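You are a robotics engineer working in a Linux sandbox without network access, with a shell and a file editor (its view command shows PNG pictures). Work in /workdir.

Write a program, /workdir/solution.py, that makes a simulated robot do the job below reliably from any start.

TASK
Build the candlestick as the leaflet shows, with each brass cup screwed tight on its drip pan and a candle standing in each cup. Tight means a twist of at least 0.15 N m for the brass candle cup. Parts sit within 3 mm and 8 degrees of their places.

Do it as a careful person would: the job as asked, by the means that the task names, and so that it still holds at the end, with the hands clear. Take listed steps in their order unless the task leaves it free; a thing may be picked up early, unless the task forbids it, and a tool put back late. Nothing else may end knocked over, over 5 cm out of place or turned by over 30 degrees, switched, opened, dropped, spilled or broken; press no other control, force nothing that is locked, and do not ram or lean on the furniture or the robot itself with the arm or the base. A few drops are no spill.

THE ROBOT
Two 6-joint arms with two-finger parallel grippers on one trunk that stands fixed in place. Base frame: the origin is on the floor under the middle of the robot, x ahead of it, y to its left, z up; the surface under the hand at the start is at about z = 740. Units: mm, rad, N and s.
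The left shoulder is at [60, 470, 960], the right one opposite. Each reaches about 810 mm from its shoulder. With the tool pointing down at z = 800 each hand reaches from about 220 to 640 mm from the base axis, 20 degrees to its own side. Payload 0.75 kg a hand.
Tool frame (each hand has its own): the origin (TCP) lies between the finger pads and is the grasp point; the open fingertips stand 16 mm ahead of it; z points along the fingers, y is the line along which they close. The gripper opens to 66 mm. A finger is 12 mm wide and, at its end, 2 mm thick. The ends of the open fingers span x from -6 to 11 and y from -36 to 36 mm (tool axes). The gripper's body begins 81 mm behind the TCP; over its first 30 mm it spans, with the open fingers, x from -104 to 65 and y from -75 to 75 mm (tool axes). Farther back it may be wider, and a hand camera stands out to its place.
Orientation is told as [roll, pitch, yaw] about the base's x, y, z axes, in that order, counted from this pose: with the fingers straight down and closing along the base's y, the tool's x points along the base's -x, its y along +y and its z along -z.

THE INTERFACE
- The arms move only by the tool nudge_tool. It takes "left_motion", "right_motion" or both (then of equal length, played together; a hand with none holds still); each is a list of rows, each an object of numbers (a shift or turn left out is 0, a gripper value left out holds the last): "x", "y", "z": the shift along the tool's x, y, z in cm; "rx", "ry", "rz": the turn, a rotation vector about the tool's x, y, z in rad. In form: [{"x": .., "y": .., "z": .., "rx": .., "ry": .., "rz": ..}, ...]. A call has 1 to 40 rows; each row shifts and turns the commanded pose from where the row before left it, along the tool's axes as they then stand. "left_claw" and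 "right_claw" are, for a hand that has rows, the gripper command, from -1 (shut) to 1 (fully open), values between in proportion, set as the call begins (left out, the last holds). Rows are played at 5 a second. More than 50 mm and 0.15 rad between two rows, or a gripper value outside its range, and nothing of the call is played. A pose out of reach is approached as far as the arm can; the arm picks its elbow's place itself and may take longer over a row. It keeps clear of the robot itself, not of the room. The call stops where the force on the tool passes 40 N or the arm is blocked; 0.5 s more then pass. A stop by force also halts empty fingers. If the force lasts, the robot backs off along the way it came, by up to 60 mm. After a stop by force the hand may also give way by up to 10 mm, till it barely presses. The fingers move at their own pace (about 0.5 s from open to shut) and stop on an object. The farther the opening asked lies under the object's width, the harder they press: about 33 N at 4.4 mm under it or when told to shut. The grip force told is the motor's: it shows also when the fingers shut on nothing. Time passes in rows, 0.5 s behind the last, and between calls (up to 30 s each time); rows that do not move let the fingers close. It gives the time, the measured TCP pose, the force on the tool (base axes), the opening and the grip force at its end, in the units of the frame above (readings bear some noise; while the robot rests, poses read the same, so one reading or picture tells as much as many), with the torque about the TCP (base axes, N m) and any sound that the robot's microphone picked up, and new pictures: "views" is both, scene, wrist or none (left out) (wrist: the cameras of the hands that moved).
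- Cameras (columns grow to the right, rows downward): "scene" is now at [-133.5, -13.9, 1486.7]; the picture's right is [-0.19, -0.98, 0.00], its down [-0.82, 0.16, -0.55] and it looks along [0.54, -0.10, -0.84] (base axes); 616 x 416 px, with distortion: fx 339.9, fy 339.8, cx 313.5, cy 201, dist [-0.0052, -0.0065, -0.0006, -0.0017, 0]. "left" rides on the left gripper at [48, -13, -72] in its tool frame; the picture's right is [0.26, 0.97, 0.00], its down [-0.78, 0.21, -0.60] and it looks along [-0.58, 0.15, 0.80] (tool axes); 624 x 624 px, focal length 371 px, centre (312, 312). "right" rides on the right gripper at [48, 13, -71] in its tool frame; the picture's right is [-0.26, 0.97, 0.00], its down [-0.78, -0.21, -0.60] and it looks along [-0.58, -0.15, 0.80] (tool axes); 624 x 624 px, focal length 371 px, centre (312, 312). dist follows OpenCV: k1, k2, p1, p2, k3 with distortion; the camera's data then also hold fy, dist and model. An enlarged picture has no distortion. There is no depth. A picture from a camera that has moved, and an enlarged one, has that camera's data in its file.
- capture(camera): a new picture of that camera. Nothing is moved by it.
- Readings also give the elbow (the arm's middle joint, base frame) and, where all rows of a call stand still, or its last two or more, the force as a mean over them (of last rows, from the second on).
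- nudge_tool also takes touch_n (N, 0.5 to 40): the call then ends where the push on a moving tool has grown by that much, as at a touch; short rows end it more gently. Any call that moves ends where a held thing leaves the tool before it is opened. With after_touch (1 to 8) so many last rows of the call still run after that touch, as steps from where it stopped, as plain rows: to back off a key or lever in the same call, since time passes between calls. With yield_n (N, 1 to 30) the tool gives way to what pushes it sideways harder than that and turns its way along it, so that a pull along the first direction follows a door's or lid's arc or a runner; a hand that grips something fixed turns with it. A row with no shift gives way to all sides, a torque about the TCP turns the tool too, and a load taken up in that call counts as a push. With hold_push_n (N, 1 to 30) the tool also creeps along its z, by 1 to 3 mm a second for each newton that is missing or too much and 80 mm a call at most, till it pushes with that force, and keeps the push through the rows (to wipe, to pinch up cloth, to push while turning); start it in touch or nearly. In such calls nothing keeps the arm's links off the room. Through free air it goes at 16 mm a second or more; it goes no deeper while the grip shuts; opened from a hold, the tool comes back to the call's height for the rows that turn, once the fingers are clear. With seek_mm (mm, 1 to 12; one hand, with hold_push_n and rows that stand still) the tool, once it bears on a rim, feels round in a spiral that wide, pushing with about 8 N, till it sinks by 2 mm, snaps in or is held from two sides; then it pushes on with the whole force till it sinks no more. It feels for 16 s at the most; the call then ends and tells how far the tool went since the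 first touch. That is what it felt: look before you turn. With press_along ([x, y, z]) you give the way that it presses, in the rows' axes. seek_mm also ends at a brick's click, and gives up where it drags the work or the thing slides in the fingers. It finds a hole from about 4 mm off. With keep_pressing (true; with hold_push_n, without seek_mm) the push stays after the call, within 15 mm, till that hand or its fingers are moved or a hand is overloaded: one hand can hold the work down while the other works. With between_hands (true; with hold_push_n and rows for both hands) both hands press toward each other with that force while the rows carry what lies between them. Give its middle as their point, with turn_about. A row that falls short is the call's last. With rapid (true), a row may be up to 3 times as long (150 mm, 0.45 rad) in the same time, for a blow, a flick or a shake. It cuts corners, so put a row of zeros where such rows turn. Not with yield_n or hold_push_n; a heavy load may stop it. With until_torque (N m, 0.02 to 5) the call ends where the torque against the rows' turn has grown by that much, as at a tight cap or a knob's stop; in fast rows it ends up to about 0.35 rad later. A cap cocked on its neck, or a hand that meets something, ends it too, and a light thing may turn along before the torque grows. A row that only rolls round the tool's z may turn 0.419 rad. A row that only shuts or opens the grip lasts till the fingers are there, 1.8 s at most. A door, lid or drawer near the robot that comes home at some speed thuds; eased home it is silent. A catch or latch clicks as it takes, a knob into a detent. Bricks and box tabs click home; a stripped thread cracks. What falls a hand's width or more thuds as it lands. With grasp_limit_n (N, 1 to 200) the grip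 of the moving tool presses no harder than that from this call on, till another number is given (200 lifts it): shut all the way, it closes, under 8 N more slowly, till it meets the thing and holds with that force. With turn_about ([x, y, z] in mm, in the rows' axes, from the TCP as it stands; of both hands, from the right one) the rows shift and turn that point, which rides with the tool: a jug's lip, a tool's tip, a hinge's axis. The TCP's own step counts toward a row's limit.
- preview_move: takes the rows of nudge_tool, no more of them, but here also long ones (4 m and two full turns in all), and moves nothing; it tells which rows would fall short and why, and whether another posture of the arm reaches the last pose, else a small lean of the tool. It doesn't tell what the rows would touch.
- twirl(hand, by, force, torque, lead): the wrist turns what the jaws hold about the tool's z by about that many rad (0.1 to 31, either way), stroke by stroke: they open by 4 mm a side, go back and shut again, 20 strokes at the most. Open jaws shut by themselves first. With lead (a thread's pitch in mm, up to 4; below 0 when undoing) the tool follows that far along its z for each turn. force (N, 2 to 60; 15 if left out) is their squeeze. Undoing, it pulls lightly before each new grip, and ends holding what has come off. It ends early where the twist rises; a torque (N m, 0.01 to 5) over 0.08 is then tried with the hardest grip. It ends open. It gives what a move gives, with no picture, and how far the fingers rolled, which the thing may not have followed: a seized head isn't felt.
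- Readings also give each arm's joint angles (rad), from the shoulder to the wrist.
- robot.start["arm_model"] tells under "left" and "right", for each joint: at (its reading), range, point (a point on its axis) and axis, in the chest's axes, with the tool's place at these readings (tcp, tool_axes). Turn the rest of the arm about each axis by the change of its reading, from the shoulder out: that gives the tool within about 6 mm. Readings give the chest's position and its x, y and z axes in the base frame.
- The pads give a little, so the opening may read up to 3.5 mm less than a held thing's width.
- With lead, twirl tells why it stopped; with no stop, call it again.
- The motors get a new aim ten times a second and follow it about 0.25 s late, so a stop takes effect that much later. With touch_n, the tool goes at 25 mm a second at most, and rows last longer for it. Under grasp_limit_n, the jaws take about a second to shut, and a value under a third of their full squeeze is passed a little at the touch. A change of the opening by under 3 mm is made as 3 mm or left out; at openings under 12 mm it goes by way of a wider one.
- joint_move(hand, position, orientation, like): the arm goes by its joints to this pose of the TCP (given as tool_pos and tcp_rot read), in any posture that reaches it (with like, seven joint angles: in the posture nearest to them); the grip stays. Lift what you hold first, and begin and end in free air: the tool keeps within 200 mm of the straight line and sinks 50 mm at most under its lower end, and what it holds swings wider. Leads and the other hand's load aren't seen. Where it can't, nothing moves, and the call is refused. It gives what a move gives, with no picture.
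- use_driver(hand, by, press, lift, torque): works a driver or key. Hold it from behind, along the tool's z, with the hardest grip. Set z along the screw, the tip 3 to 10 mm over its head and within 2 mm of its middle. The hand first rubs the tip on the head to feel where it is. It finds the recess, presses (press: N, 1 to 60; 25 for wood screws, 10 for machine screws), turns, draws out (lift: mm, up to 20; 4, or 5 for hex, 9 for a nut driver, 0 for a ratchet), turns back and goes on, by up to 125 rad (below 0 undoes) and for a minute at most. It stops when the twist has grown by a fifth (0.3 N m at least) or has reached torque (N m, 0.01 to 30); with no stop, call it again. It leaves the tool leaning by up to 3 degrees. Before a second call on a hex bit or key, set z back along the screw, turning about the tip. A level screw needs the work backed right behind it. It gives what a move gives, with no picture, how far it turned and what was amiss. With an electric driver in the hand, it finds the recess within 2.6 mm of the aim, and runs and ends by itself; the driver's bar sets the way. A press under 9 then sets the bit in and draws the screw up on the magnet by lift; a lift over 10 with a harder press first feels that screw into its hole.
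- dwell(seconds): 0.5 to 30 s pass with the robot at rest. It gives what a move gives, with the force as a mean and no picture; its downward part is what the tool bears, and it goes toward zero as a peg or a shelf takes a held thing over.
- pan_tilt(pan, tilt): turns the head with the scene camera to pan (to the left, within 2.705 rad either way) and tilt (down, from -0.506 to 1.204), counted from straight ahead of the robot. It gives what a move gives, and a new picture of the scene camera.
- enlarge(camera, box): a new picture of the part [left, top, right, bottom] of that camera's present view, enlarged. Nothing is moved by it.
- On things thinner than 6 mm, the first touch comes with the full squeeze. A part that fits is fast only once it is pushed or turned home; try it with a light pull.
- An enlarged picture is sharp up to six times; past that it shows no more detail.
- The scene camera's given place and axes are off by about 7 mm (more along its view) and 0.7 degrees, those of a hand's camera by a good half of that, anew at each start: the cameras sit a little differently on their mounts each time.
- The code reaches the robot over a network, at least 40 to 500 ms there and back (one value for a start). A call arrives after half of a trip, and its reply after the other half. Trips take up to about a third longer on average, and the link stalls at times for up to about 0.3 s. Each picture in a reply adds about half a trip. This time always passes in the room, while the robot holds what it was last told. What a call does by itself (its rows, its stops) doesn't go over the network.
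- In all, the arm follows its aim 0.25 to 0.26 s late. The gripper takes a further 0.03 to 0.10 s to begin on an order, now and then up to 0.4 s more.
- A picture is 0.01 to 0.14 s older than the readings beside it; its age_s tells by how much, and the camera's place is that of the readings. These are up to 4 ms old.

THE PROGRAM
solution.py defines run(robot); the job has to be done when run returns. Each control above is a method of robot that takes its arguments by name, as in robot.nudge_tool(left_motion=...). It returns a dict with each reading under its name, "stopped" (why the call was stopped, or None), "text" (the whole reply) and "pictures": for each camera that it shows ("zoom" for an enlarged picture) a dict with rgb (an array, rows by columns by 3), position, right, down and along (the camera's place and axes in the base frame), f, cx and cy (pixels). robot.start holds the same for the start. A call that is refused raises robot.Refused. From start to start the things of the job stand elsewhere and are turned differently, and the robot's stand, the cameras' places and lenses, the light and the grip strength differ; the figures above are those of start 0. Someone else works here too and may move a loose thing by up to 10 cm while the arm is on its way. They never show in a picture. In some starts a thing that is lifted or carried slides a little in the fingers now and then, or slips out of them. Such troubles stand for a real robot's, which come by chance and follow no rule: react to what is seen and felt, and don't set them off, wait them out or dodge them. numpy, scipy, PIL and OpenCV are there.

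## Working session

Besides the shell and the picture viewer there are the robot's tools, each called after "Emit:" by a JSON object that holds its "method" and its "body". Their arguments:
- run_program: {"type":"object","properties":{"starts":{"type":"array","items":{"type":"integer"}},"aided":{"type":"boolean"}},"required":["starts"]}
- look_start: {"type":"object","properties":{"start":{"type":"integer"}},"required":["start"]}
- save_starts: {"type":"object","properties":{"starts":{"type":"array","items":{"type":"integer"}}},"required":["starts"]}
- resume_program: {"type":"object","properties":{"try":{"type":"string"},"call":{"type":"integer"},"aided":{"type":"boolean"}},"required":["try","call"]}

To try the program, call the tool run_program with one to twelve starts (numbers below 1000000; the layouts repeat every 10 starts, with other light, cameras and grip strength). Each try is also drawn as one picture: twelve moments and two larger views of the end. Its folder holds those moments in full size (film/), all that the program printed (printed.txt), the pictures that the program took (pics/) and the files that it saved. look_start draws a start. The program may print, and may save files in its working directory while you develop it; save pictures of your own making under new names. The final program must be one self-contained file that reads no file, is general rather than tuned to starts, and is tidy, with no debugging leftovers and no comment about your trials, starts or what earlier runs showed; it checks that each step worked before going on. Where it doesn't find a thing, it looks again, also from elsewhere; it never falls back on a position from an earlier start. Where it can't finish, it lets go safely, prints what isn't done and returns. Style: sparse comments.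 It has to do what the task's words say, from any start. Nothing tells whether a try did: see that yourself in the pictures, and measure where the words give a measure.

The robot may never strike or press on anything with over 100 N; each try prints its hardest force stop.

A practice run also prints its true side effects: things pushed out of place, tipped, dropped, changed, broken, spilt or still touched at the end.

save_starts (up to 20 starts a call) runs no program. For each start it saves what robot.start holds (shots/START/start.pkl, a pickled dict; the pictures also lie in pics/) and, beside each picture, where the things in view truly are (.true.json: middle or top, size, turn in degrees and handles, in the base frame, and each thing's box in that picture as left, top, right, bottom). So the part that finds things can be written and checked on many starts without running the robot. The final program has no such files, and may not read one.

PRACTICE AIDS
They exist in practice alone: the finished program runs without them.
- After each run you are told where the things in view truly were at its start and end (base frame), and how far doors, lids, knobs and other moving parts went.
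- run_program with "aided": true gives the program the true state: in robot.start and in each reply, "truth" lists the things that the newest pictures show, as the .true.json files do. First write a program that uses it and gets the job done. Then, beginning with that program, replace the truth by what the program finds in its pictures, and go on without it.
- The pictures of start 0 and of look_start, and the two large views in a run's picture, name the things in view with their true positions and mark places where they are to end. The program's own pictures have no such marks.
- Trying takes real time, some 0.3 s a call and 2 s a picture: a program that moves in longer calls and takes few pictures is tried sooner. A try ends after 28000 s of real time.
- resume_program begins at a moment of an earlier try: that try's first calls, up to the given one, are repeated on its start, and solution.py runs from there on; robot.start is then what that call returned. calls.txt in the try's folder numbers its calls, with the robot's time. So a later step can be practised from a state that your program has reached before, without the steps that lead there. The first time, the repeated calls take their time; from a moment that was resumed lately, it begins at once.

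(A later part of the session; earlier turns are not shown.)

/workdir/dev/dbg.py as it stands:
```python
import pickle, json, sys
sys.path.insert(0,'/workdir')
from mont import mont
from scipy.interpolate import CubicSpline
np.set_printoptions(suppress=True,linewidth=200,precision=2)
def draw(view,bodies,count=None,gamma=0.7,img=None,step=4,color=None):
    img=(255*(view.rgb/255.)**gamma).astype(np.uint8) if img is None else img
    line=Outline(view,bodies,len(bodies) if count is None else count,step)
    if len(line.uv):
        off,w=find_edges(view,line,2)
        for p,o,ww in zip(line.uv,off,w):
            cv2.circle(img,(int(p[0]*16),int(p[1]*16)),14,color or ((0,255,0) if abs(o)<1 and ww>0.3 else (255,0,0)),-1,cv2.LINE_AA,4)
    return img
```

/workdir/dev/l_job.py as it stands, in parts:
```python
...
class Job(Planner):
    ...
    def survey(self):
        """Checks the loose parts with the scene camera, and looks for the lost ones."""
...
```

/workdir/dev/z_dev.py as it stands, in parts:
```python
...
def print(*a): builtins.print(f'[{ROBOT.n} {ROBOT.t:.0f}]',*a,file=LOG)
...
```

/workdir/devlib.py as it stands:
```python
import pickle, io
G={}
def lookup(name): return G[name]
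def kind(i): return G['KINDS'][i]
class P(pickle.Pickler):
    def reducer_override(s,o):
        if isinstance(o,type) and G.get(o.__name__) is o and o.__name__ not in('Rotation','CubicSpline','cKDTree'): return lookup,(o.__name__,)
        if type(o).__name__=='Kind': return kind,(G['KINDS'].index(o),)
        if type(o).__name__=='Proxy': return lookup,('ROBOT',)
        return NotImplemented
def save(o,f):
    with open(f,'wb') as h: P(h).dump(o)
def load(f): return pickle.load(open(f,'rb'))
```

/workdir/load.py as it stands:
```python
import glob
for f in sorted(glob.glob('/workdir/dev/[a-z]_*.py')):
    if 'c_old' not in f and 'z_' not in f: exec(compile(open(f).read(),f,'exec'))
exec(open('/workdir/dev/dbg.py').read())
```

```bash
cd /workdir; cat dev/k_plan.py
```

```text
# ---------------------------------------------------------------- choosing the next move

class Move:
    """A part is taken with a grasp and set down at `goal`, or fitted into `slot`, turned by `goal`."""

    def __init__(self, cost, hand=None, part=None, grasp=None, goal=None, slot=None):
        self.cost, self.hand, self.part, self.grasp, self.goal, self.slot = cost, hand, part, grasp, goal, slot

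    def __bool__(self):
        return bool(np.isfinite(self.cost))

    def __lt__(self, other):
        return self.cost < other.cost


NO_MOVE = Move(np.inf)


def flat_gaps(X, spheres):
    """Distance seen from above between points and spheres."""
    return np.linalg.norm(X[..., None, :2] - spheres[:, :2], axis=-1) - spheres[:, 3]


def reach_of(hand, X):
    return np.linalg.norm(np.asarray(X)[..., :2] - SHOULDER[hand.name][:2], axis=-1)


def placed(T, X):
    """The points X for each of the frames T."""
    return T[:, None, :3, 3] + np.atleast_2d(X)[:, :3] @ T[:, :3, :3].transpose(0, 2, 1)


class Planner(Skills):
    def __init__(self, robot):
        super().__init__(robot)
        self.site, self.reserved, self.unrest = None, {}, 0.0
        self.random = np.random.default_rng(0)

    def loose(self, *kinds):
        return [p for kind in kinds or (LONG, SHORT, CANDLE, BALL, SPACER, PAN, CUP) for p in self.of_kind(kind) if p.known and not p.mounted]

    def pick_costs(self, hand, part, grasps, spheres=None):
        G = part.T @ grasps.G
        cost = rate(hand, G, grasps, self.obstacles(part) if spheres is None else spheres, hover_over(part.kind, G, part.T))
        return cost + self.unrest * self.random.random(len(cost))

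    # -- where the candlestick is to stand

    def planned_spheres(self, site, kind):
        """The candlestick as it will be by the time that the last part of this kind is fetched."""
        last = max(i for i, slot in enumerate(self.slots) if slot.kind is kind) + (kind.count > 1)
        return np.vstack([spheres_at(slot.kind, slot.planned(site)) for slot in self.slots[:last]])

    def track_gap(self, kind, T, site):
        """By how much parts at the frames T keep out of the way of the foot and of the growing candlestick."""
        X, margin = placed(T, kind.spheres), kind.spheres[:, 3] + (26 if kind is CANDLE else 12)
        built = self.planned_spheres(site, kind)
        way = built[built[:, 2] - built[:, 3] < TABLE + kind.height + 45][::2]
        if not self.slots[0].done:
            way = np.vstack([way, balls(np.linspace(self.foot.T[:3, 3], site[:3, 3], 12), 64)])
        return (flat_gaps(X, way).min(2) - margin).min(1)

    def way_gap(self, kind, T, site):
        """The same, with room for the hand that fetches them."""
        built = self.planned_spheres(site, kind)
        grip = TABLE + apply(resting(kind, UPRIGHT), UP * (kind.grip[0] + kind.grip[1]))[2] - TABLE
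        access = np.where(built[:, 2] + built[:, 3] > grip + 62, 78, 30 + kind.grip[2] / 2)
        return np.minimum(self.track_gap(kind, T, site), (flat_gaps(placed(T, kind.shape.middle)[:, 0], built) - access).min(1))

    def screwers(self, site):
        """For each cup's place, the hands that can stand upright over it."""
        able = {}
        for slot in self.slots:
            if slot.kind is CUP:
                X = apply(slot.planned(site), UP * (slot.entry + 30.5 + 24))
                G = [frame(X, rot_z(heading(X - SHOULDER[hand.name])) @ DOWNWARD) for hand in self.hands]
                able[slot] = [hand for hand, T in zip(self.hands, G) if hand.solve(T)[2] > (0.25 if self.slots[0].done else 0.38)]
        return able

    def sites(self):
        """Places and turns for the foot from which every stud is within a hand's reach, the likeliest first."""
        cups = np.array([p.middle for p in self.loose(CUP)]).reshape(-1, 3)
        nearer = [(reach_of(hand, cups) < reach_of(other, cups) + 40).sum() for hand, other in (self.hands, self.hands[::-1])]
        rated = []
        for x, y, turn in grid(range(300, 406, 15), range(-100, 101, 25), np.radians(range(-90, 90, 15))):
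            site = frame((x, y, TABLE), rot_z(heading(self.foot.T[:3, 0]) + turn))
            studs = np.array([slot.planned(site)[:3, 3] for slot in self.slots if slot.kind is CUP])
            able = list(self.screwers(site).values())
            if all(able) and studs[:, 0].min() > 240 and self.ground.carries(site[:3, 3], 72):
                strain = sum((np.maximum(reach_of(hand, studs) - 560, 0) ** 2).sum() for hand in self.hands) / 120 ** 2
                handed = sum(max(able.count([hand]) - n, 0) for hand, n in zip(self.hands, nearer))
                blocking = sum(self.way_gap(p.kind, p.T[None], site)[0] < 0 for p in self.loose() if p.kind is not CUP)
                if gap(self.planned_spheres(site, CANDLE), self.obstacles(self.foot, *self.loose())) > 15:
                    rated.append((strain + 1.2 * handed + blocking + (wrap(turn, np.pi / 2) / 0.6) ** 2, site))
        kept = []
        for _, site in sorted(rated, key=lambda r: r[0]):
            if all(norm((site - K)[:2, 3]) > 28 or abs(wrap(heading(site[:3, 0]) - heading(K[:3, 0]), np.pi)) > 0.5 for K in kept):
                kept.append(site)
        return kept

    def choose_site(self):
        """Takes the site for which the whole job comes out cheapest on paper."""
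        best, hits = (np.inf, None), 0
        for site in self.sites()[:24]:
            if hits < 5 and self.drags(site, self.obstacles(self.foot, *self.loose())):
                cost = self.rehearse(site, best[0] + 12)
                best, hits = min(best, (cost, site), key=lambda b: b[0]), hits + np.isfinite(cost)
        if best[1] is None:
            raise Trouble("no place is found for the foot from which the job can be done")
        self.site, self.reserved = best[1], {}

    def rehearse(self, site, budget=400.0, standing=False):
        """The cost of the rest of the job, with the moves made only on paper."""
        saved = [(thing, dict(vars(thing))) for thing in self.parts + self.slots + [self]]
        self.site, self.reserved, total = site, {}, 0.0
        self.slots[0].done |= standing
        try:
            while not all(slot.done for slot in self.slots):
                move = self.plan()
                total += move.cost + 3
                if total + 3 * sum(not slot.done for slot in self.slots[1:]) > min(budget, 400):
                    return np.inf
                part, slot = move.part, move.slot
                if part is self.foot:
                    part.local, slot.done = site, True
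                elif slot:
                    part.parent, part.local, part.mounted = slot.carrier.part, slot.local @ frame(R=move.goal), True
                    slot.part, slot.done = part, True
                else:
                    part.local = rested(part.kind, move.goal)
            return total
        finally:
            for thing, state in saved:
                vars(thing).update(state)

    def drag_way(self, site):
        start = self.foot.T
        goal = site @ frame(R=rot_z(np.pi / 2 * np.round(heading(site[:3, :3].T @ start[:3, 0]) / (np.pi / 2))))
        return np.array([blend(start, goal, s) for s in np.linspace(0, 1, 9)])

    def drags(self, site, spheres):
        """The ways of sliding the foot to the site, the best first."""
        grasps, way, moves = grasp_sets(FOOT, UPRIGHT)[0], self.drag_way(site), []
        for hand in self.hands:
            G = way[:, None] @ grasps.G
            q = hand.solve(G)
            spare = leeway(q).min(0)
            cost = np.where((spare > 0.02) & (np.abs(np.diff(q, axis=0)).max((0, 2)) < 0.45), 0.1 / (spare + 0.03), np.inf)
            cost += (grasps.table[:, 2] / 60) ** 2 + self.unrest * self.random.random(len(cost))
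            for step in (0, 8, 4, 2, 6):
                hover = hover_over(FOOT, G[step], way[step]) * (step in (0, 8))
                cost += 0.2 * rate(hand, G[step], grasps, spheres, hover, wanted=np.isfinite(cost))
            moves += [Move(cost[i], hand, self.foot, grasps[i], way, self.slots[0]) for i in np.flatnonzero(np.isfinite(cost))]
        return sorted(moves)

    # -- clearing the site, standing cups up, bringing parts nearer

    def hands_for(self, part):
        """The hands that may fit the part; a cup has to stand where its hand can take it upright."""
        if part.kind is not CUP:
            return self.hands
        able = [hands for slot, hands in self.screwers(self.site).items() if slot.part is None]
        cups = sorted(self.loose(CUP), key=lambda p: -p.middle[1])
        for hand, order in zip(self.hands, (cups, cups[::-1])):
            if order.index(part) < able.count([hand]):
                return [hand]
        return [hand for hand in self.hands if any(hand in hands for hands in able)] or self.hands

    def lack(self, part, T, hands, reach):
        """What is still to be done about a part at the frames T before it can be fitted."""
        beyond = np.min([reach_of(hand, placed(T, part.kind.shape.middle)[:, 0]) for hand in hands], 0) - reach
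        lack = np.maximum(3.0 * (self.way_gap(part.kind, T, self.site) < 0), np.where(beyond > 0, 3.5 + beyond / 100, 0))
        return np.where(T[:, 2, 2] < -0.7, 12.0, np.where(T[:, 2, 2] < 0.7, 8.0, lack))

    def spots(self, part, rest):
        """Free places on the table, and how crowded each is."""
        kind, spheres = part.kind, self.obstacles(part)
        kept_free = [S for p, (T, S) in self.reserved.items() if p is not part and norm(p.T - T) < 15]
        X = grid(np.arange(235, 680, 18), np.arange(-430, 470, 18), [TABLE])
        X = X[self.ground.carries(X, 34) & (cKDTree(spheres[:, :2]).query(X[:, :2])[0] > 38)
              & (np.min([reach_of(h, X) for h in self.hands], 0) > 230) & (np.linalg.norm((X - part.middle)[:, :2], axis=1) > 25 * (rest == rest_of(part.T) == UPRIGHT))]
        yaws = np.arange(0, np.pi, np.pi / 8) if kind.symmetry == 2 else np.arange(0, 2 * np.pi, np.pi / 4) if rest == LYING else [0]
        poses = np.array([resting(kind, rest, yaw=yaw) for yaw in yaws])
        X = X[::2 if len(yaws) > 1 else 1, None] * (1, 1, 0)
        T = frames(X + poses[:, :3, 3], poses[:, :3, :3]).reshape(-1, 4, 4)
        S = kind.spheres[::3] if len(kind.spheres) > 12 else kind.spheres
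        points, tall = placed(T, S), spheres[:, 2] + spheres[:, 3] > TABLE + 50
        gaps = np.min([cKDTree(spheres[m, :2]).query(points[..., :2])[0] - extra for m, extra in ((~tall, 10), (tall, 18))], 0) - S[:, 3]
        ok = (gaps.min(1) > (14 if kind.symmetry == 2 else 22)) & self.ground.carries(points, 14).all(1)
        for room_needed in kept_free:
            ok &= (flat_gaps(points, room_needed).min(2) - S[:, 3]).min(1) > 0
        return T[ok], 2.5 * np.exp(-gaps.min(1)[ok] / 30) + 0.6 * ~self.ground.carries(T[ok, :3, 3], 65)

    def relay(self, part, hands, reach, sets, forced=False):
        """The best move that leaves the part better placed on the table."""
        kind, rest_now, best = part.kind, rest_of(part.T), NO_MOVE
        picks = [(hand, grasps, self.pick_costs(hand, part, grasps)) for grasps in grasp_sets(kind, rest_now)[sets] for hand in self.hands]
        picks = [pick for pick in picks if np.isfinite(pick[2]).any()]
        spheres, now = self.obstacles(part), max(self.lack(part, part.T[None], hands, reach)[0], 7.0 * forced)
        for rest in {UPRIGHT: [UPRIGHT], LYING: [UPRIGHT, LYING], UPSIDE_DOWN: [LYING] * bool(kind.side)}[rest_now]:
            if best or not picks:
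                break
            T, crowding = self.spots(part, rest)
            lack = self.lack(part, T, hands, reach)
            worth = np.where((lack < now - 0.4) | (rest == LYING), lack + crowding, np.inf) + np.linalg.norm(T[:, :3, 3] - part.T[:3, 3], axis=1) / 500
            worth += np.maximum(np.min([reach_of(hand, T[:, :3, 3]) for hand in hands], 0) - 520, 0) / 100
            if rest == LYING:
                worth += 3 * (self.track_gap(kind, T, self.site) < 0)
            for hand, grasps, first in picks:
                families = grasps.families(2 * (kind.symmetry == 2))
                wanted = np.isin(families, families[first < first.min() + 1.5 + 3 * (len(families) < 700)])
                tried, hits = np.zeros((0, 4, 4)), 0
                for k in np.argsort(np.where(reach_of(hand, T[:, :3, 3]) < 730, worth, np.inf)):
                    if worth[k] + first.min() >= best.cost or hits > 5 or len(tried) > 90:
                        break
                    if (np.abs(tried - T[k]) * (60, 60, 60, 1)).max((1, 2), initial=0).min(initial=99) < 30:
                        continue
                    tried = np.concatenate([tried, T[k:k + 1]])
                    G = T[k] @ grasps.G
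                    cost, i, j = best_pair(first, rate(hand, G, grasps, spheres, hover_over(kind, G, T[k]), wanted=wanted), families)
                    if rest == LYING and np.isfinite(cost):
                        cost += self.erecting_cost(kind, T[k], spheres, hands)
                    if np.isfinite(cost):
                        best, hits = min(best, Move(cost + worth[k], hand, part, grasps[i], G[j] @ inv(grasps.G[i]))), hits + 1
        return best

    def erecting_cost(self, kind, T, spheres, hands):
        """How well a part that lies at T can be taken for standing it up."""
        grasps = grasp_sets(kind, LYING)[0]
        steep = np.abs(grasps.table[:, 1]) < 60
        return min(rate(h, T @ grasps.G, grasps, spheres, 45 * UP, wanted=steep).min() + 2 * (h not in hands) for h in self.hands)

    def shift(self, part, sets=slice(None)):
        return self.relay(part, self.hands_for(part), 570 if part.kind is CUP else 2000, sets, forced=True)

    def unblock(self, part, tries):
        """Moves a loose part that is in the way of one of the tries: (cost, hand, tool frames, opening)."""
        near, rated = [p for p in self.loose() if p is not part], []
        for cost, hand, G, opening in tries:
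            blockers = [p for p in near if room(hand, hand.solve(G), opening, p.spheres).min() < 4]
            rated.append((cost + 3 * len(blockers), blockers, G))
        tried = set()
        for _, blockers, G in sorted(rated, key=lambda r: r[0]):
            self.reserved[part] = part.T, balls(placed(G, [(0, 0, 0), (0, 0, -90), (-70, 0, -120), (0, 0, -170)]).reshape(-1, 3), 85)
            for blocker in blockers if not tried.intersection(blockers) else ():
                move = self.shift(blocker, slice(1)) or self.shift(blocker, slice(1, None))
                if move:
                    return move
                tried.add(blocker)
        self.reserved.pop(part, None)
        return NO_MOVE

    def free(self, part):
        """Moves a neighbour that keeps the hands from the part."""
        tries, fixed = [], self.obstacles(*self.loose())
        for extra, grasps in enumerate(grasp_sets(part.kind, rest_of(part.T))):
            for hand in self.hands:
                cost = self.pick_costs(hand, part, grasps, fixed)
                for i in np.argsort(cost)[:min(12, np.isfinite(cost).sum())]:
                    G = part.T @ grasps.G[i]
                    tries.append((cost[i] + 2 * extra, hand, np.array([G, shifted(G, hover_over(part.kind, G, part.T))]), grasps.opening))
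        return self.unblock(part, tries)

    def improve(self, wants, forced=False):
        """A move for the first of the wants (part, hands, reach) that can be met, by the plainest means."""
        for sets in (slice(1), slice(1, None), None):
            for part, hands, reach in wants:
                move = self.relay(part, hands, reach, sets, forced) if sets else self.free(part)
                if move:
                    return move
        return NO_MOVE

    def tidy(self):
        """A move towards a clear site with all cups upright, and then the foot's own move."""
        wants = [(p, self.hands_for(p), 570 if p.kind is CUP else 2000) for p in self.loose()]
        wants = [want for want in wants if self.lack(want[0], want[0].T[None], *want[1:])[0] > 0]
        move = self.improve(sorted(wants, key=lambda w: (w[0].kind is CUP) * (1000 * rest_of(w[0].T) + w[0].middle[0])))
        if move or any(self.track_gap(p.kind, p.T[None], self.site)[0] < -5 for p, _, _ in wants):
            return move
        return min(self.drags(self.site, self.obstacles(self.foot)), default=NO_MOVE) or self.unblock(self.foot, [
            (m.cost, m.hand, m.goal[::2] @ m.grasp.G, m.grasp.opening) for m in self.drags(self.site, self.obstacles(self.foot, *self.loose()))[:12]])

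    # -- building

    def place_costs(self, hand, slot, grasps, spheres, between):
        lift = {BALL: 36, LONG: 8}.get(slot.kind, 0)
        return rate(hand, slot.T @ frame(UP * lift) @ grasps.G, grasps, spheres, UP * (slot.entry + 24 - lift), between,
                    np.abs(grasps.table[:, 1]) < (1 if slot.kind is CUP else 46))

    def fitting(self, slots):
        """A move that fills one of these places, or that helps towards it."""
        kind, best, able = slots[0].kind, NO_MOVE, []
        grasps, parts = grasp_sets(kind, UPRIGHT)[0], self.loose(kind)
        picks = [(hand, p, self.pick_costs(hand, p, grasps)) for p in parts if rest_of(p.T) == UPRIGHT for hand in self.hands_for(p)]
        for slot in slots:
            costs = {hand: self.place_costs(hand, slot, grasps, *self.around(slot.T)) for hand in self.hands}
            costs = {hand: cost for hand, cost in costs.items() if np.isfinite(cost).any()}
            able += list(costs)
            for hand, part, first in (pick for pick in picks if pick[0] in costs):
                cost, i, j = best_pair(first, costs[hand], grasps.families(kind.symmetry))
                order = slot.T[2, 3] / 12 - reach_of(hand, slot.T[:3, 3]) / 40 + 10 * len(costs) * (kind is CUP) + 0.3 * (hand.name in self.parked)
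                if np.isfinite(cost) and (not best or cost + order < best_order):
                    on_axis = frame(hand.flange.local[:3, 3] * (1, 1, 0) * (kind is CUP))
                    best = Move(cost, hand, part, grasps[i]._replace(G=grasps.G[i] @ on_axis), (grasps.G[j] @ inv(grasps.G[i]))[:3, :3], slot)
                    best_order = cost + order
        if best:
            return best
        wants = [(p, [hand for hand in self.hands_for(p) if hand in able], 540) for p in parts]
        wants = [want for want in wants if want[1]]
        return self.improve(wants) or self.improve(wants, forced=True) or self.clear_slot(slots, grasps)

    def clear_slot(self, slots, grasps):
        """Moves a loose part that keeps the hands from the candlestick."""
        tries = []
        for slot in slots:
            for hand in self.hands:
                cost = self.place_costs(hand, slot, grasps, *self.around(slot.T, *self.loose()))
                tries += [(cost[i], hand, slot.T @ grasps.G[i:i + 1], grasps.opening) for i in np.argsort(cost)[:min(8, np.isfinite(cost).sum())]]
        return self.unblock(self.foot, tries)

    def plan(self):
        open_slots = [slot for slot in self.slots if not slot.done]
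        return self.tidy() if open_slots[0].kind is FOOT else self.fitting([slot for slot in open_slots if slot.kind is open_slots[0].kind])
```

```bash
cd /workdir; cat dev/l_job.py dev/z_dev.py; cat mock.py
```

```text
# ---------------------------------------------------------------- the job

class Job(Planner):
    def begin(self):
        for hand in self.hands:
            lifted = hand.line(hand.T, raised(hand, hand.T, 1050))
            hand.follow(np.vstack([lifted, hand.solve(self.parking(hand))]))
            self.parked.add(hand.name)
        view = self.overview()
        colours = Colours(view)
        self.adopt(view, self.scene, colours=colours)
        self.ground = Ground(view, colours, self.bodies(self.scene))
        for hand in self.hands:
            self.calibrate(hand)
        if self.lost():
            self.search()
            view = self.survey()
            self.ground = Ground(view, Colours(view), self.bodies(self.scene))

    def calibrate(self, hand):
        side, checks = np.sign(SHOULDER[hand.name][1]), 0
        for x, y, turn, lean in ((400, 130, 0.0, 0.0), (420, 280, 1.3, -0.35), (400, 200, -1.5, -0.4)):
            X = np.array([x, side * y, 985.0])
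            goal = frame(X, rot_z(heading(X - SHOULDER[hand.name]) + side * turn) @ rot_y(lean) @ DOWNWARD)
            self.travel(hand, raised(hand, goal, 985), 44, look=True)
            checks += self.check_fingers(hand, View.of(hand.reply["pictures"][hand.name]))
            self.look(hand)
        if not checks:
            raise Trouble("the %s camera does not see its fingers" % hand.name)

    # -- finding what is lost

    def lost(self):
        return [p for p in self.parts if not p.known and p.kind is not RACK]

    def survey(self):
        """Checks the loose parts with the scene camera, and looks for the lost ones."""
        for hand in self.hands:
            self.park(hand)
        view, before = self.overview(), self.foot.T
        for part in self.loose() + [self.foot] * self.foot.known:
            fit = self.measure(view, self.scene, part, least=0.4)
            part.known = fit.points < 25 or fit.share > 0.25
        self.adopt(view, self.scene, anyhow=True)
        self.keep_turn(before)
        self.doubtful = False
        return view

    def keep_turn(self, T):
        """Of the foot's four like turns, takes the one nearest to T."""
        quarter = np.pi / 2 * np.round(heading(self.foot.T[:3, :3].T @ T[:3, 0]) / (np.pi / 2))
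        if quarter and self.foot.known:
            self.foot.lay(self.foot.T @ frame(R=rot_z(quarter)), 2.0, 0.05)

    def peer(self, X, turn=0.0):
        """Brings a hand's camera over the point; gives that hand."""
        hand = min(self.hands, key=lambda h: reach_of(h, X))
        az = heading(X - SHOULDER[hand.name]) + turn
        above = frame(X * (1, 1, 0) - 80 * flat(az) + UP * TABLE, rot_z(az) @ DOWNWARD)
        self.travel(hand, raised(hand, above, 1010 if self.slots[-5].part else 960), 66, look=True)
        return hand

    def search(self):
        last = [p.middle for p in self.lost() if p.T[2, 3] > 0]
        self.survey()
        places = [(X, turn) for turn in (0, 1.2) for X in last] + [(self.foot.middle, turn) for turn in (-1.2, 1.2) if self.foot.known]
        for X, turn in places + [(X, 0) for X in grid((620, 460, 300), (-330, -110, 110, 330), [TABLE])]:
            if self.lost():
                hand = self.peer(X, turn)
                self.look(hand)
                self.adopt(self.view, hand.camera, True, np.clip([X[:2] - 220, X[:2] + 220], *BENCH))
        if self.lost():
            raise Trouble("the %s is not found" % self.lost()[0].kind.name)

    # -- working through the leaflet

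    def drag(self, hand, way):
        grip = inv(self.foot.local)
        hand.follow(np.vstack([hand.line(a @ grip, b @ grip) for a, b in zip(way, way[1:])]), 0.3, free=False)
        for _ in range(3):
            miss = (way[-1] - self.foot.T)[:3, 3] * (1, 1, 0)
            if norm(miss) > 4:
                hand.step(hand.solve(shifted(hand.T, miss)) - hand.q)
        self.leave(hand)

    def check_site(self):
        """Decides whether the foot stays where it stands, and else where it is to go."""
        if self.site is not None and norm((self.foot.T - self.site)[:2, 3]) < (15 if self.slots[0].done else 25):
            self.keep_turn(self.site)
            if self.slots[0].done or all(self.screwers(self.foot.T).values()) and self.rehearse(self.foot.T, standing=True) < np.inf:
                self.site, self.slots[0].done = self.foot.T, True
        elif self.slots[1].part:
            self.site = self.foot.T
        elif self.site is None or self.slots[0].done:
            self.slots[0].done = False
            self.choose_site()

    def step(self):
        """Does the next piece of work; false when all is done."""
        for hand in self.hands:
            if self.unrest and hand.name not in self.parked:
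                self.recover(hand)
        if self.lost() or self.doubtful:
            self.search()
        if all(slot.done for slot in self.slots):
            return False
        self.ground.refresh(self.scene.T)
        self.check_site()
        move = self.plan()
        if not move:
            self.site = self.site if self.slots[0].done else None
            self.doubtful = True
            raise Trouble("no way is found to go on")
        if self.pick(move.hand, move.part, move.grasp):
            if move.part is self.foot:
                self.drag(move.hand, move.goal)
            elif move.slot is None:
                self.set_down(move.hand, move.goal)
            else:
                (self.screw_on if move.part.kind is CUP else self.fit_on)(move.hand, move.slot, move.goal)
            self.unrest = 0.0
        return True

    def recover(self, hand):
        """Frees a hand after a mishap; what it still holds goes back where it came from."""
        if hand.held is self.foot:
            self.leave(hand)
        if hand.held:
            hand.grip(0)
            self.feel_hold(hand)
        self.retreat(hand)
        if hand.held:
            self.set_down(hand, hand.origin)

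# ================= DEV =================
import sys, os, time, pickle, traceback, builtins
sys.path.insert(0,'/workdir')
import devlib
devlib.G=globals()
np.set_printoptions(suppress=True,linewidth=200,precision=1)
LOG=open('log.txt','w',buffering=1)
def print(*a): builtins.print(f'[{ROBOT.n} {ROBOT.t:.0f}]',*a,file=LOG)
class Proxy:
    def __init__(s,r): s.r=r; s.start=r.start; s.Refused=r.Refused; s.n=RESUME[1] if RESUME else 0; s.t=r.start.get('time_s',0); s.truth=r.start.get('truth',[])
    def __getattr__(s,name):
        f=getattr(s.r,name)
        def call(**k):
            r=f(**k); s.n+=1; s.t=r.get('time_s',s.t)
            if r.get('truth'): s.truth=r['truth']
            extra=[l for l in r['text'].split('\n') if not l.startswith(('left','right','chest','head','time_s'))]
            if extra and name not in('enlarge','capture','pan_tilt') and any('picture' not in l and 'torque grew' not in l for l in extra): print('  TEXT',name,' | '.join(extra)[:700])
            return r
        return call
def truth_of(p):
    key={'foot':'candlestick foot','candle':'beeswax','cup':'cup','long arm':'long','short arm':'short'}.get(p.kind.name,p.kind.name)
    ts=[t for t in ROBOT.truth if key in t['name']]
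    if not ts: return None
    t=min(ts,key=lambda t:norm(np.array(t['centre'])-p.middle))
    return t if norm(np.array(t['centre'])-p.middle)<45 else None
def overlay(job,hand,name):
    v=job.view; img=(255*(v.rgb/255.)**0.7).astype(np.uint8)
    for p,f in job.fits.items():
        line=Outline(v,[(p.kind.shape,f.T)]+overlapping(v,p.kind.shape,f.T,job.bodies(hand.camera,p)),1,5)
        for q in line.uv: cv2.circle(img,(int(q[0]*16),int(q[1]*16)),14,(0,255,0) if f.believed else (255,0,0),-1,cv2.LINE_AA,4)
    cv2.putText(img,name,(4,16),0,.6,(255,255,0),2); cv2.imwrite(f'o{name}.jpg',img[...,::-1])
def wrap_method(cls,name,after=None,before=None):
    f=getattr(cls,name)
    def g(self,*a,**k):
        if before: before(self,*a,**k)
        r=f(self,*a,**k)
        if after: after(self,r,*a,**k)
        return r
    setattr(cls,name,g)
def before_look(job,hand,*sought):
    job.prior={p:inv(hand.T)@p.T for p in sought}
    pic=hand.reply.get('pictures',{}).get(hand.name)
    if KEEP and pic is not None:
        h,g=job.__dict__.pop('view',None),job.ground; job.ground=None; gr=job.__dict__.pop('grasps'); job.fits=None; w=job.wide; job.wide=None
        other=[(o,o.reply) for o in job.hands if o is not hand]
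        for o,r in other: o.reply={k:v for k,v in r.items() if k!='pictures'}
        devlib.save((job,hand,sought),f'k{ROBOT.n}.pkl'); job.ground=g; job.grasps=gr; job.wide=w
def after_look(job,r,hand,*sought):
    out=[]
    for p,f in job.fits.items():
        s=f"{p.kind.name[:3]}{f.share:.2f}{'' if f.believed else '!'}"
        if p in sought:
            d=untwist(inv(job.prior[p])@inv(hand.T)@p.T); R=p.T[:3,:3]; s+=f"/{f.count} d{R@d[:3]} r{np.degrees(R@d[3:])}"
            t=truth_of(p)
            if t and TRUTH: s+=f" e{p.middle-t['centre']}"+(f"y{np.degrees(wrap(heading(p.T[:3,0])-np.radians(t['yaw']),2*np.pi/p.kind.symmetry)):.0f}" if p.kind.symmetry else '')+(f"t{t['tilt']}" if t['tilt'] not in(0,90) else '')
        out.append(s)
    print('  look',hand.name[0],' '.join(out)); overlay(job,hand,str(ROBOT.n))
wrap_method(Eyes,'look',after_look,before_look)
MOVES=open('moves.txt','w',buffering=1)
def before_follow(h,*a,**k): h.q0=h.q.copy(); h.side0=h.side.copy()
def after_follow(h,r,path,pace=1,opening=None,look=False,free=True):
    if free: builtins.print(HANDS.index(h.name),KINDS.index(h.held.kind) if h.held else -1,pace,*h.side0,*h.side,*np.r_[h.q0,h.q,backward(h.name,h.command),path[-1]].round(5),file=MOVES)
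    if VERBOSE:
        d=untwist(inv(h.pose(np.array(path[-1])))@h.T); print('    mv',h.name[0],h.T[:3,3],'miss',h.T[:3,:3]@d[:3],'F',np.array(h.reply[h.name+'_ft_force']),'w',h.width,'' if free else 'contact')
wrap_method(Hand,'follow',after_follow,before_follow)
wrap_method(Hand,'grip',lambda h,r,*a,**k:print('  grip',a[0],'->',r,h.reply[h.name+'_grip_force']))
def before_sink(h,point,target,*a,**k): h.dbg=[target-apply(h.T,point)]; h.dbgp=(point,target)
STEPF=open('steps.txt','w',buffering=1)
def before_step(h,dq,**k): h.q0=h.q.copy(); h.side0=h.side.copy(); h.u0=backward(h.name,h.command)
def after_step(h,r,dq,**k):
    builtins.print(ROBOT.n,HANDS.index(h.name),KINDS.index(h.held.kind) if h.held else -1,*h.side0,*h.side,*np.r_[h.q0,h.q,h.u0,backward(h.name,h.command),dq].round(5),file=STEPF)
    if getattr(h,'dbgp',None): h.dbg.append(h.dbgp[1]-apply(h.T,h.dbgp[0]))
def after_sink(h,r,*a,**k): print('  sink',r,' '.join('%.1f,%.1f,%.1f'%tuple(-m) for m in h.dbg),'Fz',h.reply[h.name+'_ft_force'][2]); h.dbgp=None
wrap_method(Hand,'sink',after_sink,before_sink); wrap_method(Hand,'step',after_step,before_step)
wrap_method(Skills,'pick',None,lambda j,h,p,g,gs:print('PICK',h.name,p.kind.name,'rest',rest_of(p.T),p.middle,'tilt',round(np.degrees(np.arccos(np.clip(-(p.T@g)[2,2],-1,1)))),'q',h.solve(p.T@g)))
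wrap_method(Hand,'roll',lambda h,r,a,*x,**k:print('  roll',round(a,2),'->',h.q[5].round(2),'M',round(h.felt_twist(),2),(h.reply['stopped'] or '')[:12]))
wrap_method(Skills,'screw_on',None,lambda j,h,s,sp:print('SCREW',s.T[:3,3]))
wrap_method(Skills,'set_down',None,lambda j,h,g:print('DOWN',g[:3,3],'rest',rest_of(g)))
wrap_method(Skills,'fit_on',None,lambda j,h,s,sp:print('FIT',s.kind.name,s.T[:3,3]))
wrap_method(Skills,'height_over',lambda j,r,p,s:print('  height',round(r,1),'lateral',apply(inv(s.T),p.T[:3,3])[:2]))
wrap_method(Skills,'settle',lambda j,r,h,p,s,sp:print('  seated',(lambda e:(e[:3],np.degrees(e[3:])))(untwist(inv(s.local@frame(R=sp))@p.local))))
wrap_method(Eyes,'check_fingers',lambda j,r,h,v:print('  fingers',r,inv(h.camera.local)[:3,3]))
wrap_method(Job,'choose_site',lambda j,r:print('SITE',j.site[:2,3],round(np.degrees(heading(j.site[:3,0])))))
wrap_method(Job,'calibrate',lambda j,r,h:print('  bias',1000*h.linkage.bias[:6],h.linkage.bias[6:],'flange',h.flange.local[:3,3]))
wrap_method(Eyes,'adopt',lambda j,r,*a,**k:print('  adopt: unknown',[p.kind.name for p in j.parts if not p.known]))
def checkpoint(job):
    job.view=job.fits=None
    for h in job.hands: h.reply={k:v for k,v in h.reply.items() if k!='pictures'}
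    gr=job.__dict__.pop('grasps'); devlib.save(job,f'c{ROBOT.n}.pkl'); job.grasps=gr; print('STEP',f'cpu {time.process_time():.0f}')
wrap_method(Job,'step',None,checkpoint)
def run(robot):
    global ROBOT
    ROBOT=Proxy(robot)
    try:
        if RESUME:
            job=devlib.load(f'/workdir/runs/{RESUME[0]}/c{RESUME[1]}.pkl')
            for h in job.hands: h.trim=h.trim.mean(0) if h.trim.ndim>1 else h.trim
            job.grasps={(kind, rest): Grasps(kind, rest) for kind in KINDS for rest in (UPRIGHT, LYING) if rest == UPRIGHT or kind.side}
        else:
            job=Job(ROBOT); job.begin()
        main(job)
    except BaseException:
        print(traceback.format_exc()[-900:])
    builtins.print('calls',ROBOT.n,'cpu',round(time.process_time()))
def main(job):
    for i in range(STEPS):
        if not job.step(): break
    else: checkpoint(job)
exec(open('/workdir/load.py').read())
import time, traceback, os
class R: pass
def follow(self,path,pace=1.0,opening=None,look=False,free=True):
    self.robot.t+=len(self.timed(path,pace))*0.2+1.1; self.linkage.q=np.array(path[-1])
    self.robot.worst=min(self.robot.worst,leeway(np.array(path)).min())
    if opening is not None: self.width=opening
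Hand.follow=follow
def grip(self,opening,look=False):
    self.width=opening or self.robot.want; self.robot.t+=1.5; return self.width
Hand.grip=grip
def step(self,dq,look=False): self.linkage.q=self.q+dq; self.robot.t+=1.3
Hand.step=step
def sink(self,point,target,*a,**k): self.linkage.q=self.solve(shifted(self.T,target-apply(self.T,point))); self.robot.t+=4; return True
Hand.sink=sink
def topview(job,text=''):
    img=np.full((330,570,3),255,np.uint8); P=lambda s:(int((620-s[1])/2),int((830-s[0])/2))
    for s in job.ground.spheres: cv2.circle(img,P(s),int(s[3]/2),(200,)*3 if s[3]<20 else (255,200,200),-1)
    if job.site is not None:
        for s in job.planned_spheres(job.site,CANDLE): cv2.circle(img,P(s),int(s[3]/2),(200,255,200),-1)
    for p in job.parts:
        if p.known:
            for s in p.spheres: cv2.circle(img,P(s),max(1,int(s[3]/2)),{RACK:(90,140,190),CANDLE:(0,200,255),CUP:(0,90,200) if rest_of(p.T) else (200,0,200),SPACER:(0,140,140)}.get(p.kind,(60,60,60)),-1)
    cv2.putText(img,text,(3,15),0,.5,(0,0,0)); return img
class Mock(Job):
    def look(self,hand,*s):
        f=R(); f.believed=True; f.points=99; self.fits={p:f for p in self.parts}; return True
    def pick(self,hand,part,grasp):
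        self.robot.want=grasp.width; G=part.T@grasp.G; self.note=f"{hand.name[0]}:{part.kind.name[:3]}{'~' if rest_of(part.T) else ''}{'!' if grasp.opening<grasp.width+13 else ''}({np.degrees(np.arccos(np.clip(-G[2,2],-1,1))):.0f}"
        return super().pick(hand,part,grasp)
    def rehearse(self,*a,**k):
        t=time.process_time(); c=super().rehearse(*a,**k); self.reh.append(f"{c:.0f}/{time.process_time()-t:.0f}s"); return c
    def let_go(self,hand,opening=None):
        self.log.append(self.note+f">{np.degrees(np.arccos(np.clip(-hand.T[2,2],-1,1))):.0f})"); return super().let_go(hand,opening)
    def screw_on(self,hand,slot,spin): self.robot.t+=90; self.fit_on(hand,slot,spin)
    def settle(self,*a): self.log[-1]+='*'; super().settle(*a)
    def search(self): raise Trouble('search')
def make(s,shift=None):
    r=R(); r.start=pickle.load(open(f'/workdir/shots/{s}/start.pkl','rb')); r.t=0; r.worst=9
    job=Mock(r); job.log=[]; job.reh=[]
    d=pickle.load(open(f'/workdir/runs/006_start{s}/survey.pkl','rb')); v=View.stitched(d['tiles'][1:],1100)
    det=pickle.load(open(f'/tmp/det{s}.pkl','rb')); tf=[t for t in d['truth'] if 'foot' in t['name']][0]['centre']
    off=(np.array(tf)-[T for n,T in det if n=='foot'][0][:3,3])*(1,1,0)+(0 if shift is None else shift); v.T=shifted(v.T,off)
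    job.scene=Node(job.belief,None,v.T,np.eye(6))
    for n,T in det: next(p for p in job.parts if p.kind.name==n and not p.known).lay(shifted(T,off),1,.01)
    job.ground=Ground(v,Colours(v),job.bodies(job.scene))
    for h in job.hands: h.linkage.q=h.solve(job.parking(h)); job.parked.add(h.name)
    return job
if __name__=='__main__':
    ims=[]
    for a in sys.argv[1:]:
        s=int(a); rng=np.random.default_rng(s); job=make(s%10,None if s<10 else rng.normal(0,10,3)*(1,1,0)); t0=time.time(); mid=None
        if s>=10:
            for h in job.hands: h.linkage.bias=rng.normal(0,1,9)*[.018,.004,.006,.05,.025,.045,4,4,2]
        try:
            job.choose_site(); first=topview(job,a)
            for i in range(70):
                if not job.step(): break
                if mid is None and job.slots[0].done: mid=topview(job)
            res='OK' if i<69 else 'LOOP'
        except Trouble as e: res='FAIL '+str(e); first=first if job.site is not None else topview(job,a)
        print(s,res,len(job.log),'site',job.site[:2,3].round() if job.site is not None else None,f'cpu {time.time()-t0:.0f} sim {job.robot.t:.0f} lee {job.robot.worst:.2f}',' '.join(job.reh),flush=True)
        if os.environ.get('V') or res!='OK': print('   ',' '.join(job.log))
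        ims.append(np.hstack([first,topview(job) if mid is None else mid,topview(job)]))
    cv2.imwrite(os.environ.get('O','m.png'),np.vstack(ims[:5]))
```

```bash
cd /workdir; cat gv.py lf.py load.py devlib.py
```

```text
exec(open('/workdir/mock.py').read().split('if __na'+'me')[0])
ims=[]
for s in map(int,sys.argv[1:]):
    job=make(s); d=pickle.load(open(f'/workdir/runs/006_start{s}/survey.pkl','rb')); v=View.stitched(d['tiles'][1:],1100); g=job.ground
    im=v.rgb.copy(); im[g.clutter>0]=im[g.clutter>0]*.6+(100,0,0); im[g.bright>0]=im[g.bright>0]*.6+(0,0,100); im[g.top==0]//=2
    for sp in g.spheres[g.spheres[:,3]>20]:
        if sp[2]<770: cv2.circle(im,tuple(g.view.project(sp[:3]*(1,1,0)+(-30,0,740)).astype(int).tolist()),4,(0,255,0),-1)
    im=cv2.resize(im,(760,380),interpolation=cv2.INTER_AREA); cv2.putText(im,str(s),(5,20),0,.7,(255,255,0),2); ims.append(im)
cv2.imwrite('m.png',np.vstack([np.hstack(ims[i:i+2]) for i in range(0,len(ims),2)])[...,::-1])
exec(open('/workdir/load.py').read())
import time
def scores(view,G,poses,W,lean,top=170):
    s=np.linspace(8,top,22); up=np.array([np.sin(lean),0,np.cos(lean)])
    parts=[np.c_[np.zeros(30),np.linspace(-W/2,W/2,30),np.zeros(30)]]+[s[:,None]*up+(0,k*W/2,0) for k in(1,-1)]
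    tot=1
    for P,g in zip(parts,G):
        X=P@turns(2,poses[:,2]).transpose(0,2,1)+np.c_[poses[:,:2],np.full(len(poses),TABLE)][:,None]
        uv=view.project(X); ins=view.inside(uv); v=np.vstack([view.sample(uv[i:i+20000],g) for i in range(0,len(uv),20000)])
        tot=tot*(0.1+(v*ins).sum(1)/np.maximum(ins.sum(1),8))
    return tot
def grads(view,sig):
    c=cv2.GaussianBlur(np.log(view.rgb.astype(np.float32)@np.float32([.6,.4,0])+15),(0,0),sig)
    dy,dx=np.gradient(c); f=lambda g:np.float32(np.maximum(g,0)/(np.maximum(g,0)+0.04/sig))
    return f(-dy),f(dx),f(-dx)
D=[]
for s in range(10):
    d=pickle.load(open(f'/workdir/runs/006_start{s}/survey.pkl','rb')); v=View.stitched(d['tiles'][1:],1100); D.append([v,grads(v,1.0),None])
    t=time.time(); P=grid(np.arange(600,860,5),np.arange(-280,240,6),np.radians(np.arange(-12,13,2))); G=grads(v,3)
    c=[(sc.max(),W,P[sc.argmax()]) for W in ((300,320,340,360,380) if s==0 else (W0,)) for sc in [scores(v,G,P,W,.25)]]; b=max(c,key=lambda a:a[0]); W0=b[1]
    best=[]
    for W in range(W0-16,W0+17,2):
        for lean in np.arange(.1,.5,.03):
            Q=b[2]+grid(range(-4,5,2),range(-6,7,2),np.radians([-1,-.5,0,.5,1])); sc=scores(v,D[-1][1],Q,W,lean); best.append((sc.max(),W,lean,Q[sc.argmax()]))
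    b2=max(best,key=lambda a:a[0]); print(s,round(b[0],2),W0,b[2],'fine',round(b2[0],2),b2[1],round(b2[2],2),round(time.time()-t,1))
import glob
for f in sorted(glob.glob('/workdir/dev/[a-z]_*.py')):
    if 'c_old' not in f and 'z_' not in f: exec(compile(open(f).read(),f,'exec'))
exec(open('/workdir/dev/dbg.py').read())
import pickle, io
G={}
def lookup(name): return G[name]
def kind(i): return G['KINDS'][i]
class P(pickle.Pickler):
    def reducer_override(s,o):
        if isinstance(o,type) and G.get(o.__name__) is o and o.__name__ not in('Rotation','CubicSpline','cKDTree'): return lookup,(o.__name__,)
        if type(o).__name__=='Kind': return kind,(G['KINDS'].index(o),)
        if type(o).__name__=='Proxy': return lookup,('ROBOT',)
        return NotImplemented
def save(o,f):
    with open(f,'wb') as h: P(h).dump(o)
def load(f): return pickle.load(open(f,'rb'))
```

```bash
cd /workdir; python3 - <<'E'
import cv2,numpy as np,glob,pickle
ims=[]
for s in range(10):
    d=pickle.load(open(f'/workdir/runs/006_start{s}/survey.pkl','rb'))
    if s==0: print(d.keys(), len(d['tiles']))
    ims.append(d['tiles'][0]['rgb'][...,::-1])
print(ims[0].shape)
ims=[cv2.resize(i,(616,416))[20:300] for i in ims]
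cv2.imwrite('m.png',np.vstack([np.hstack(ims[i:i+2]) for i in range(0,10,2)]))
E
```

```text
dict_keys(['tiles', 'truth']) 7
(416, 616, 3)
```

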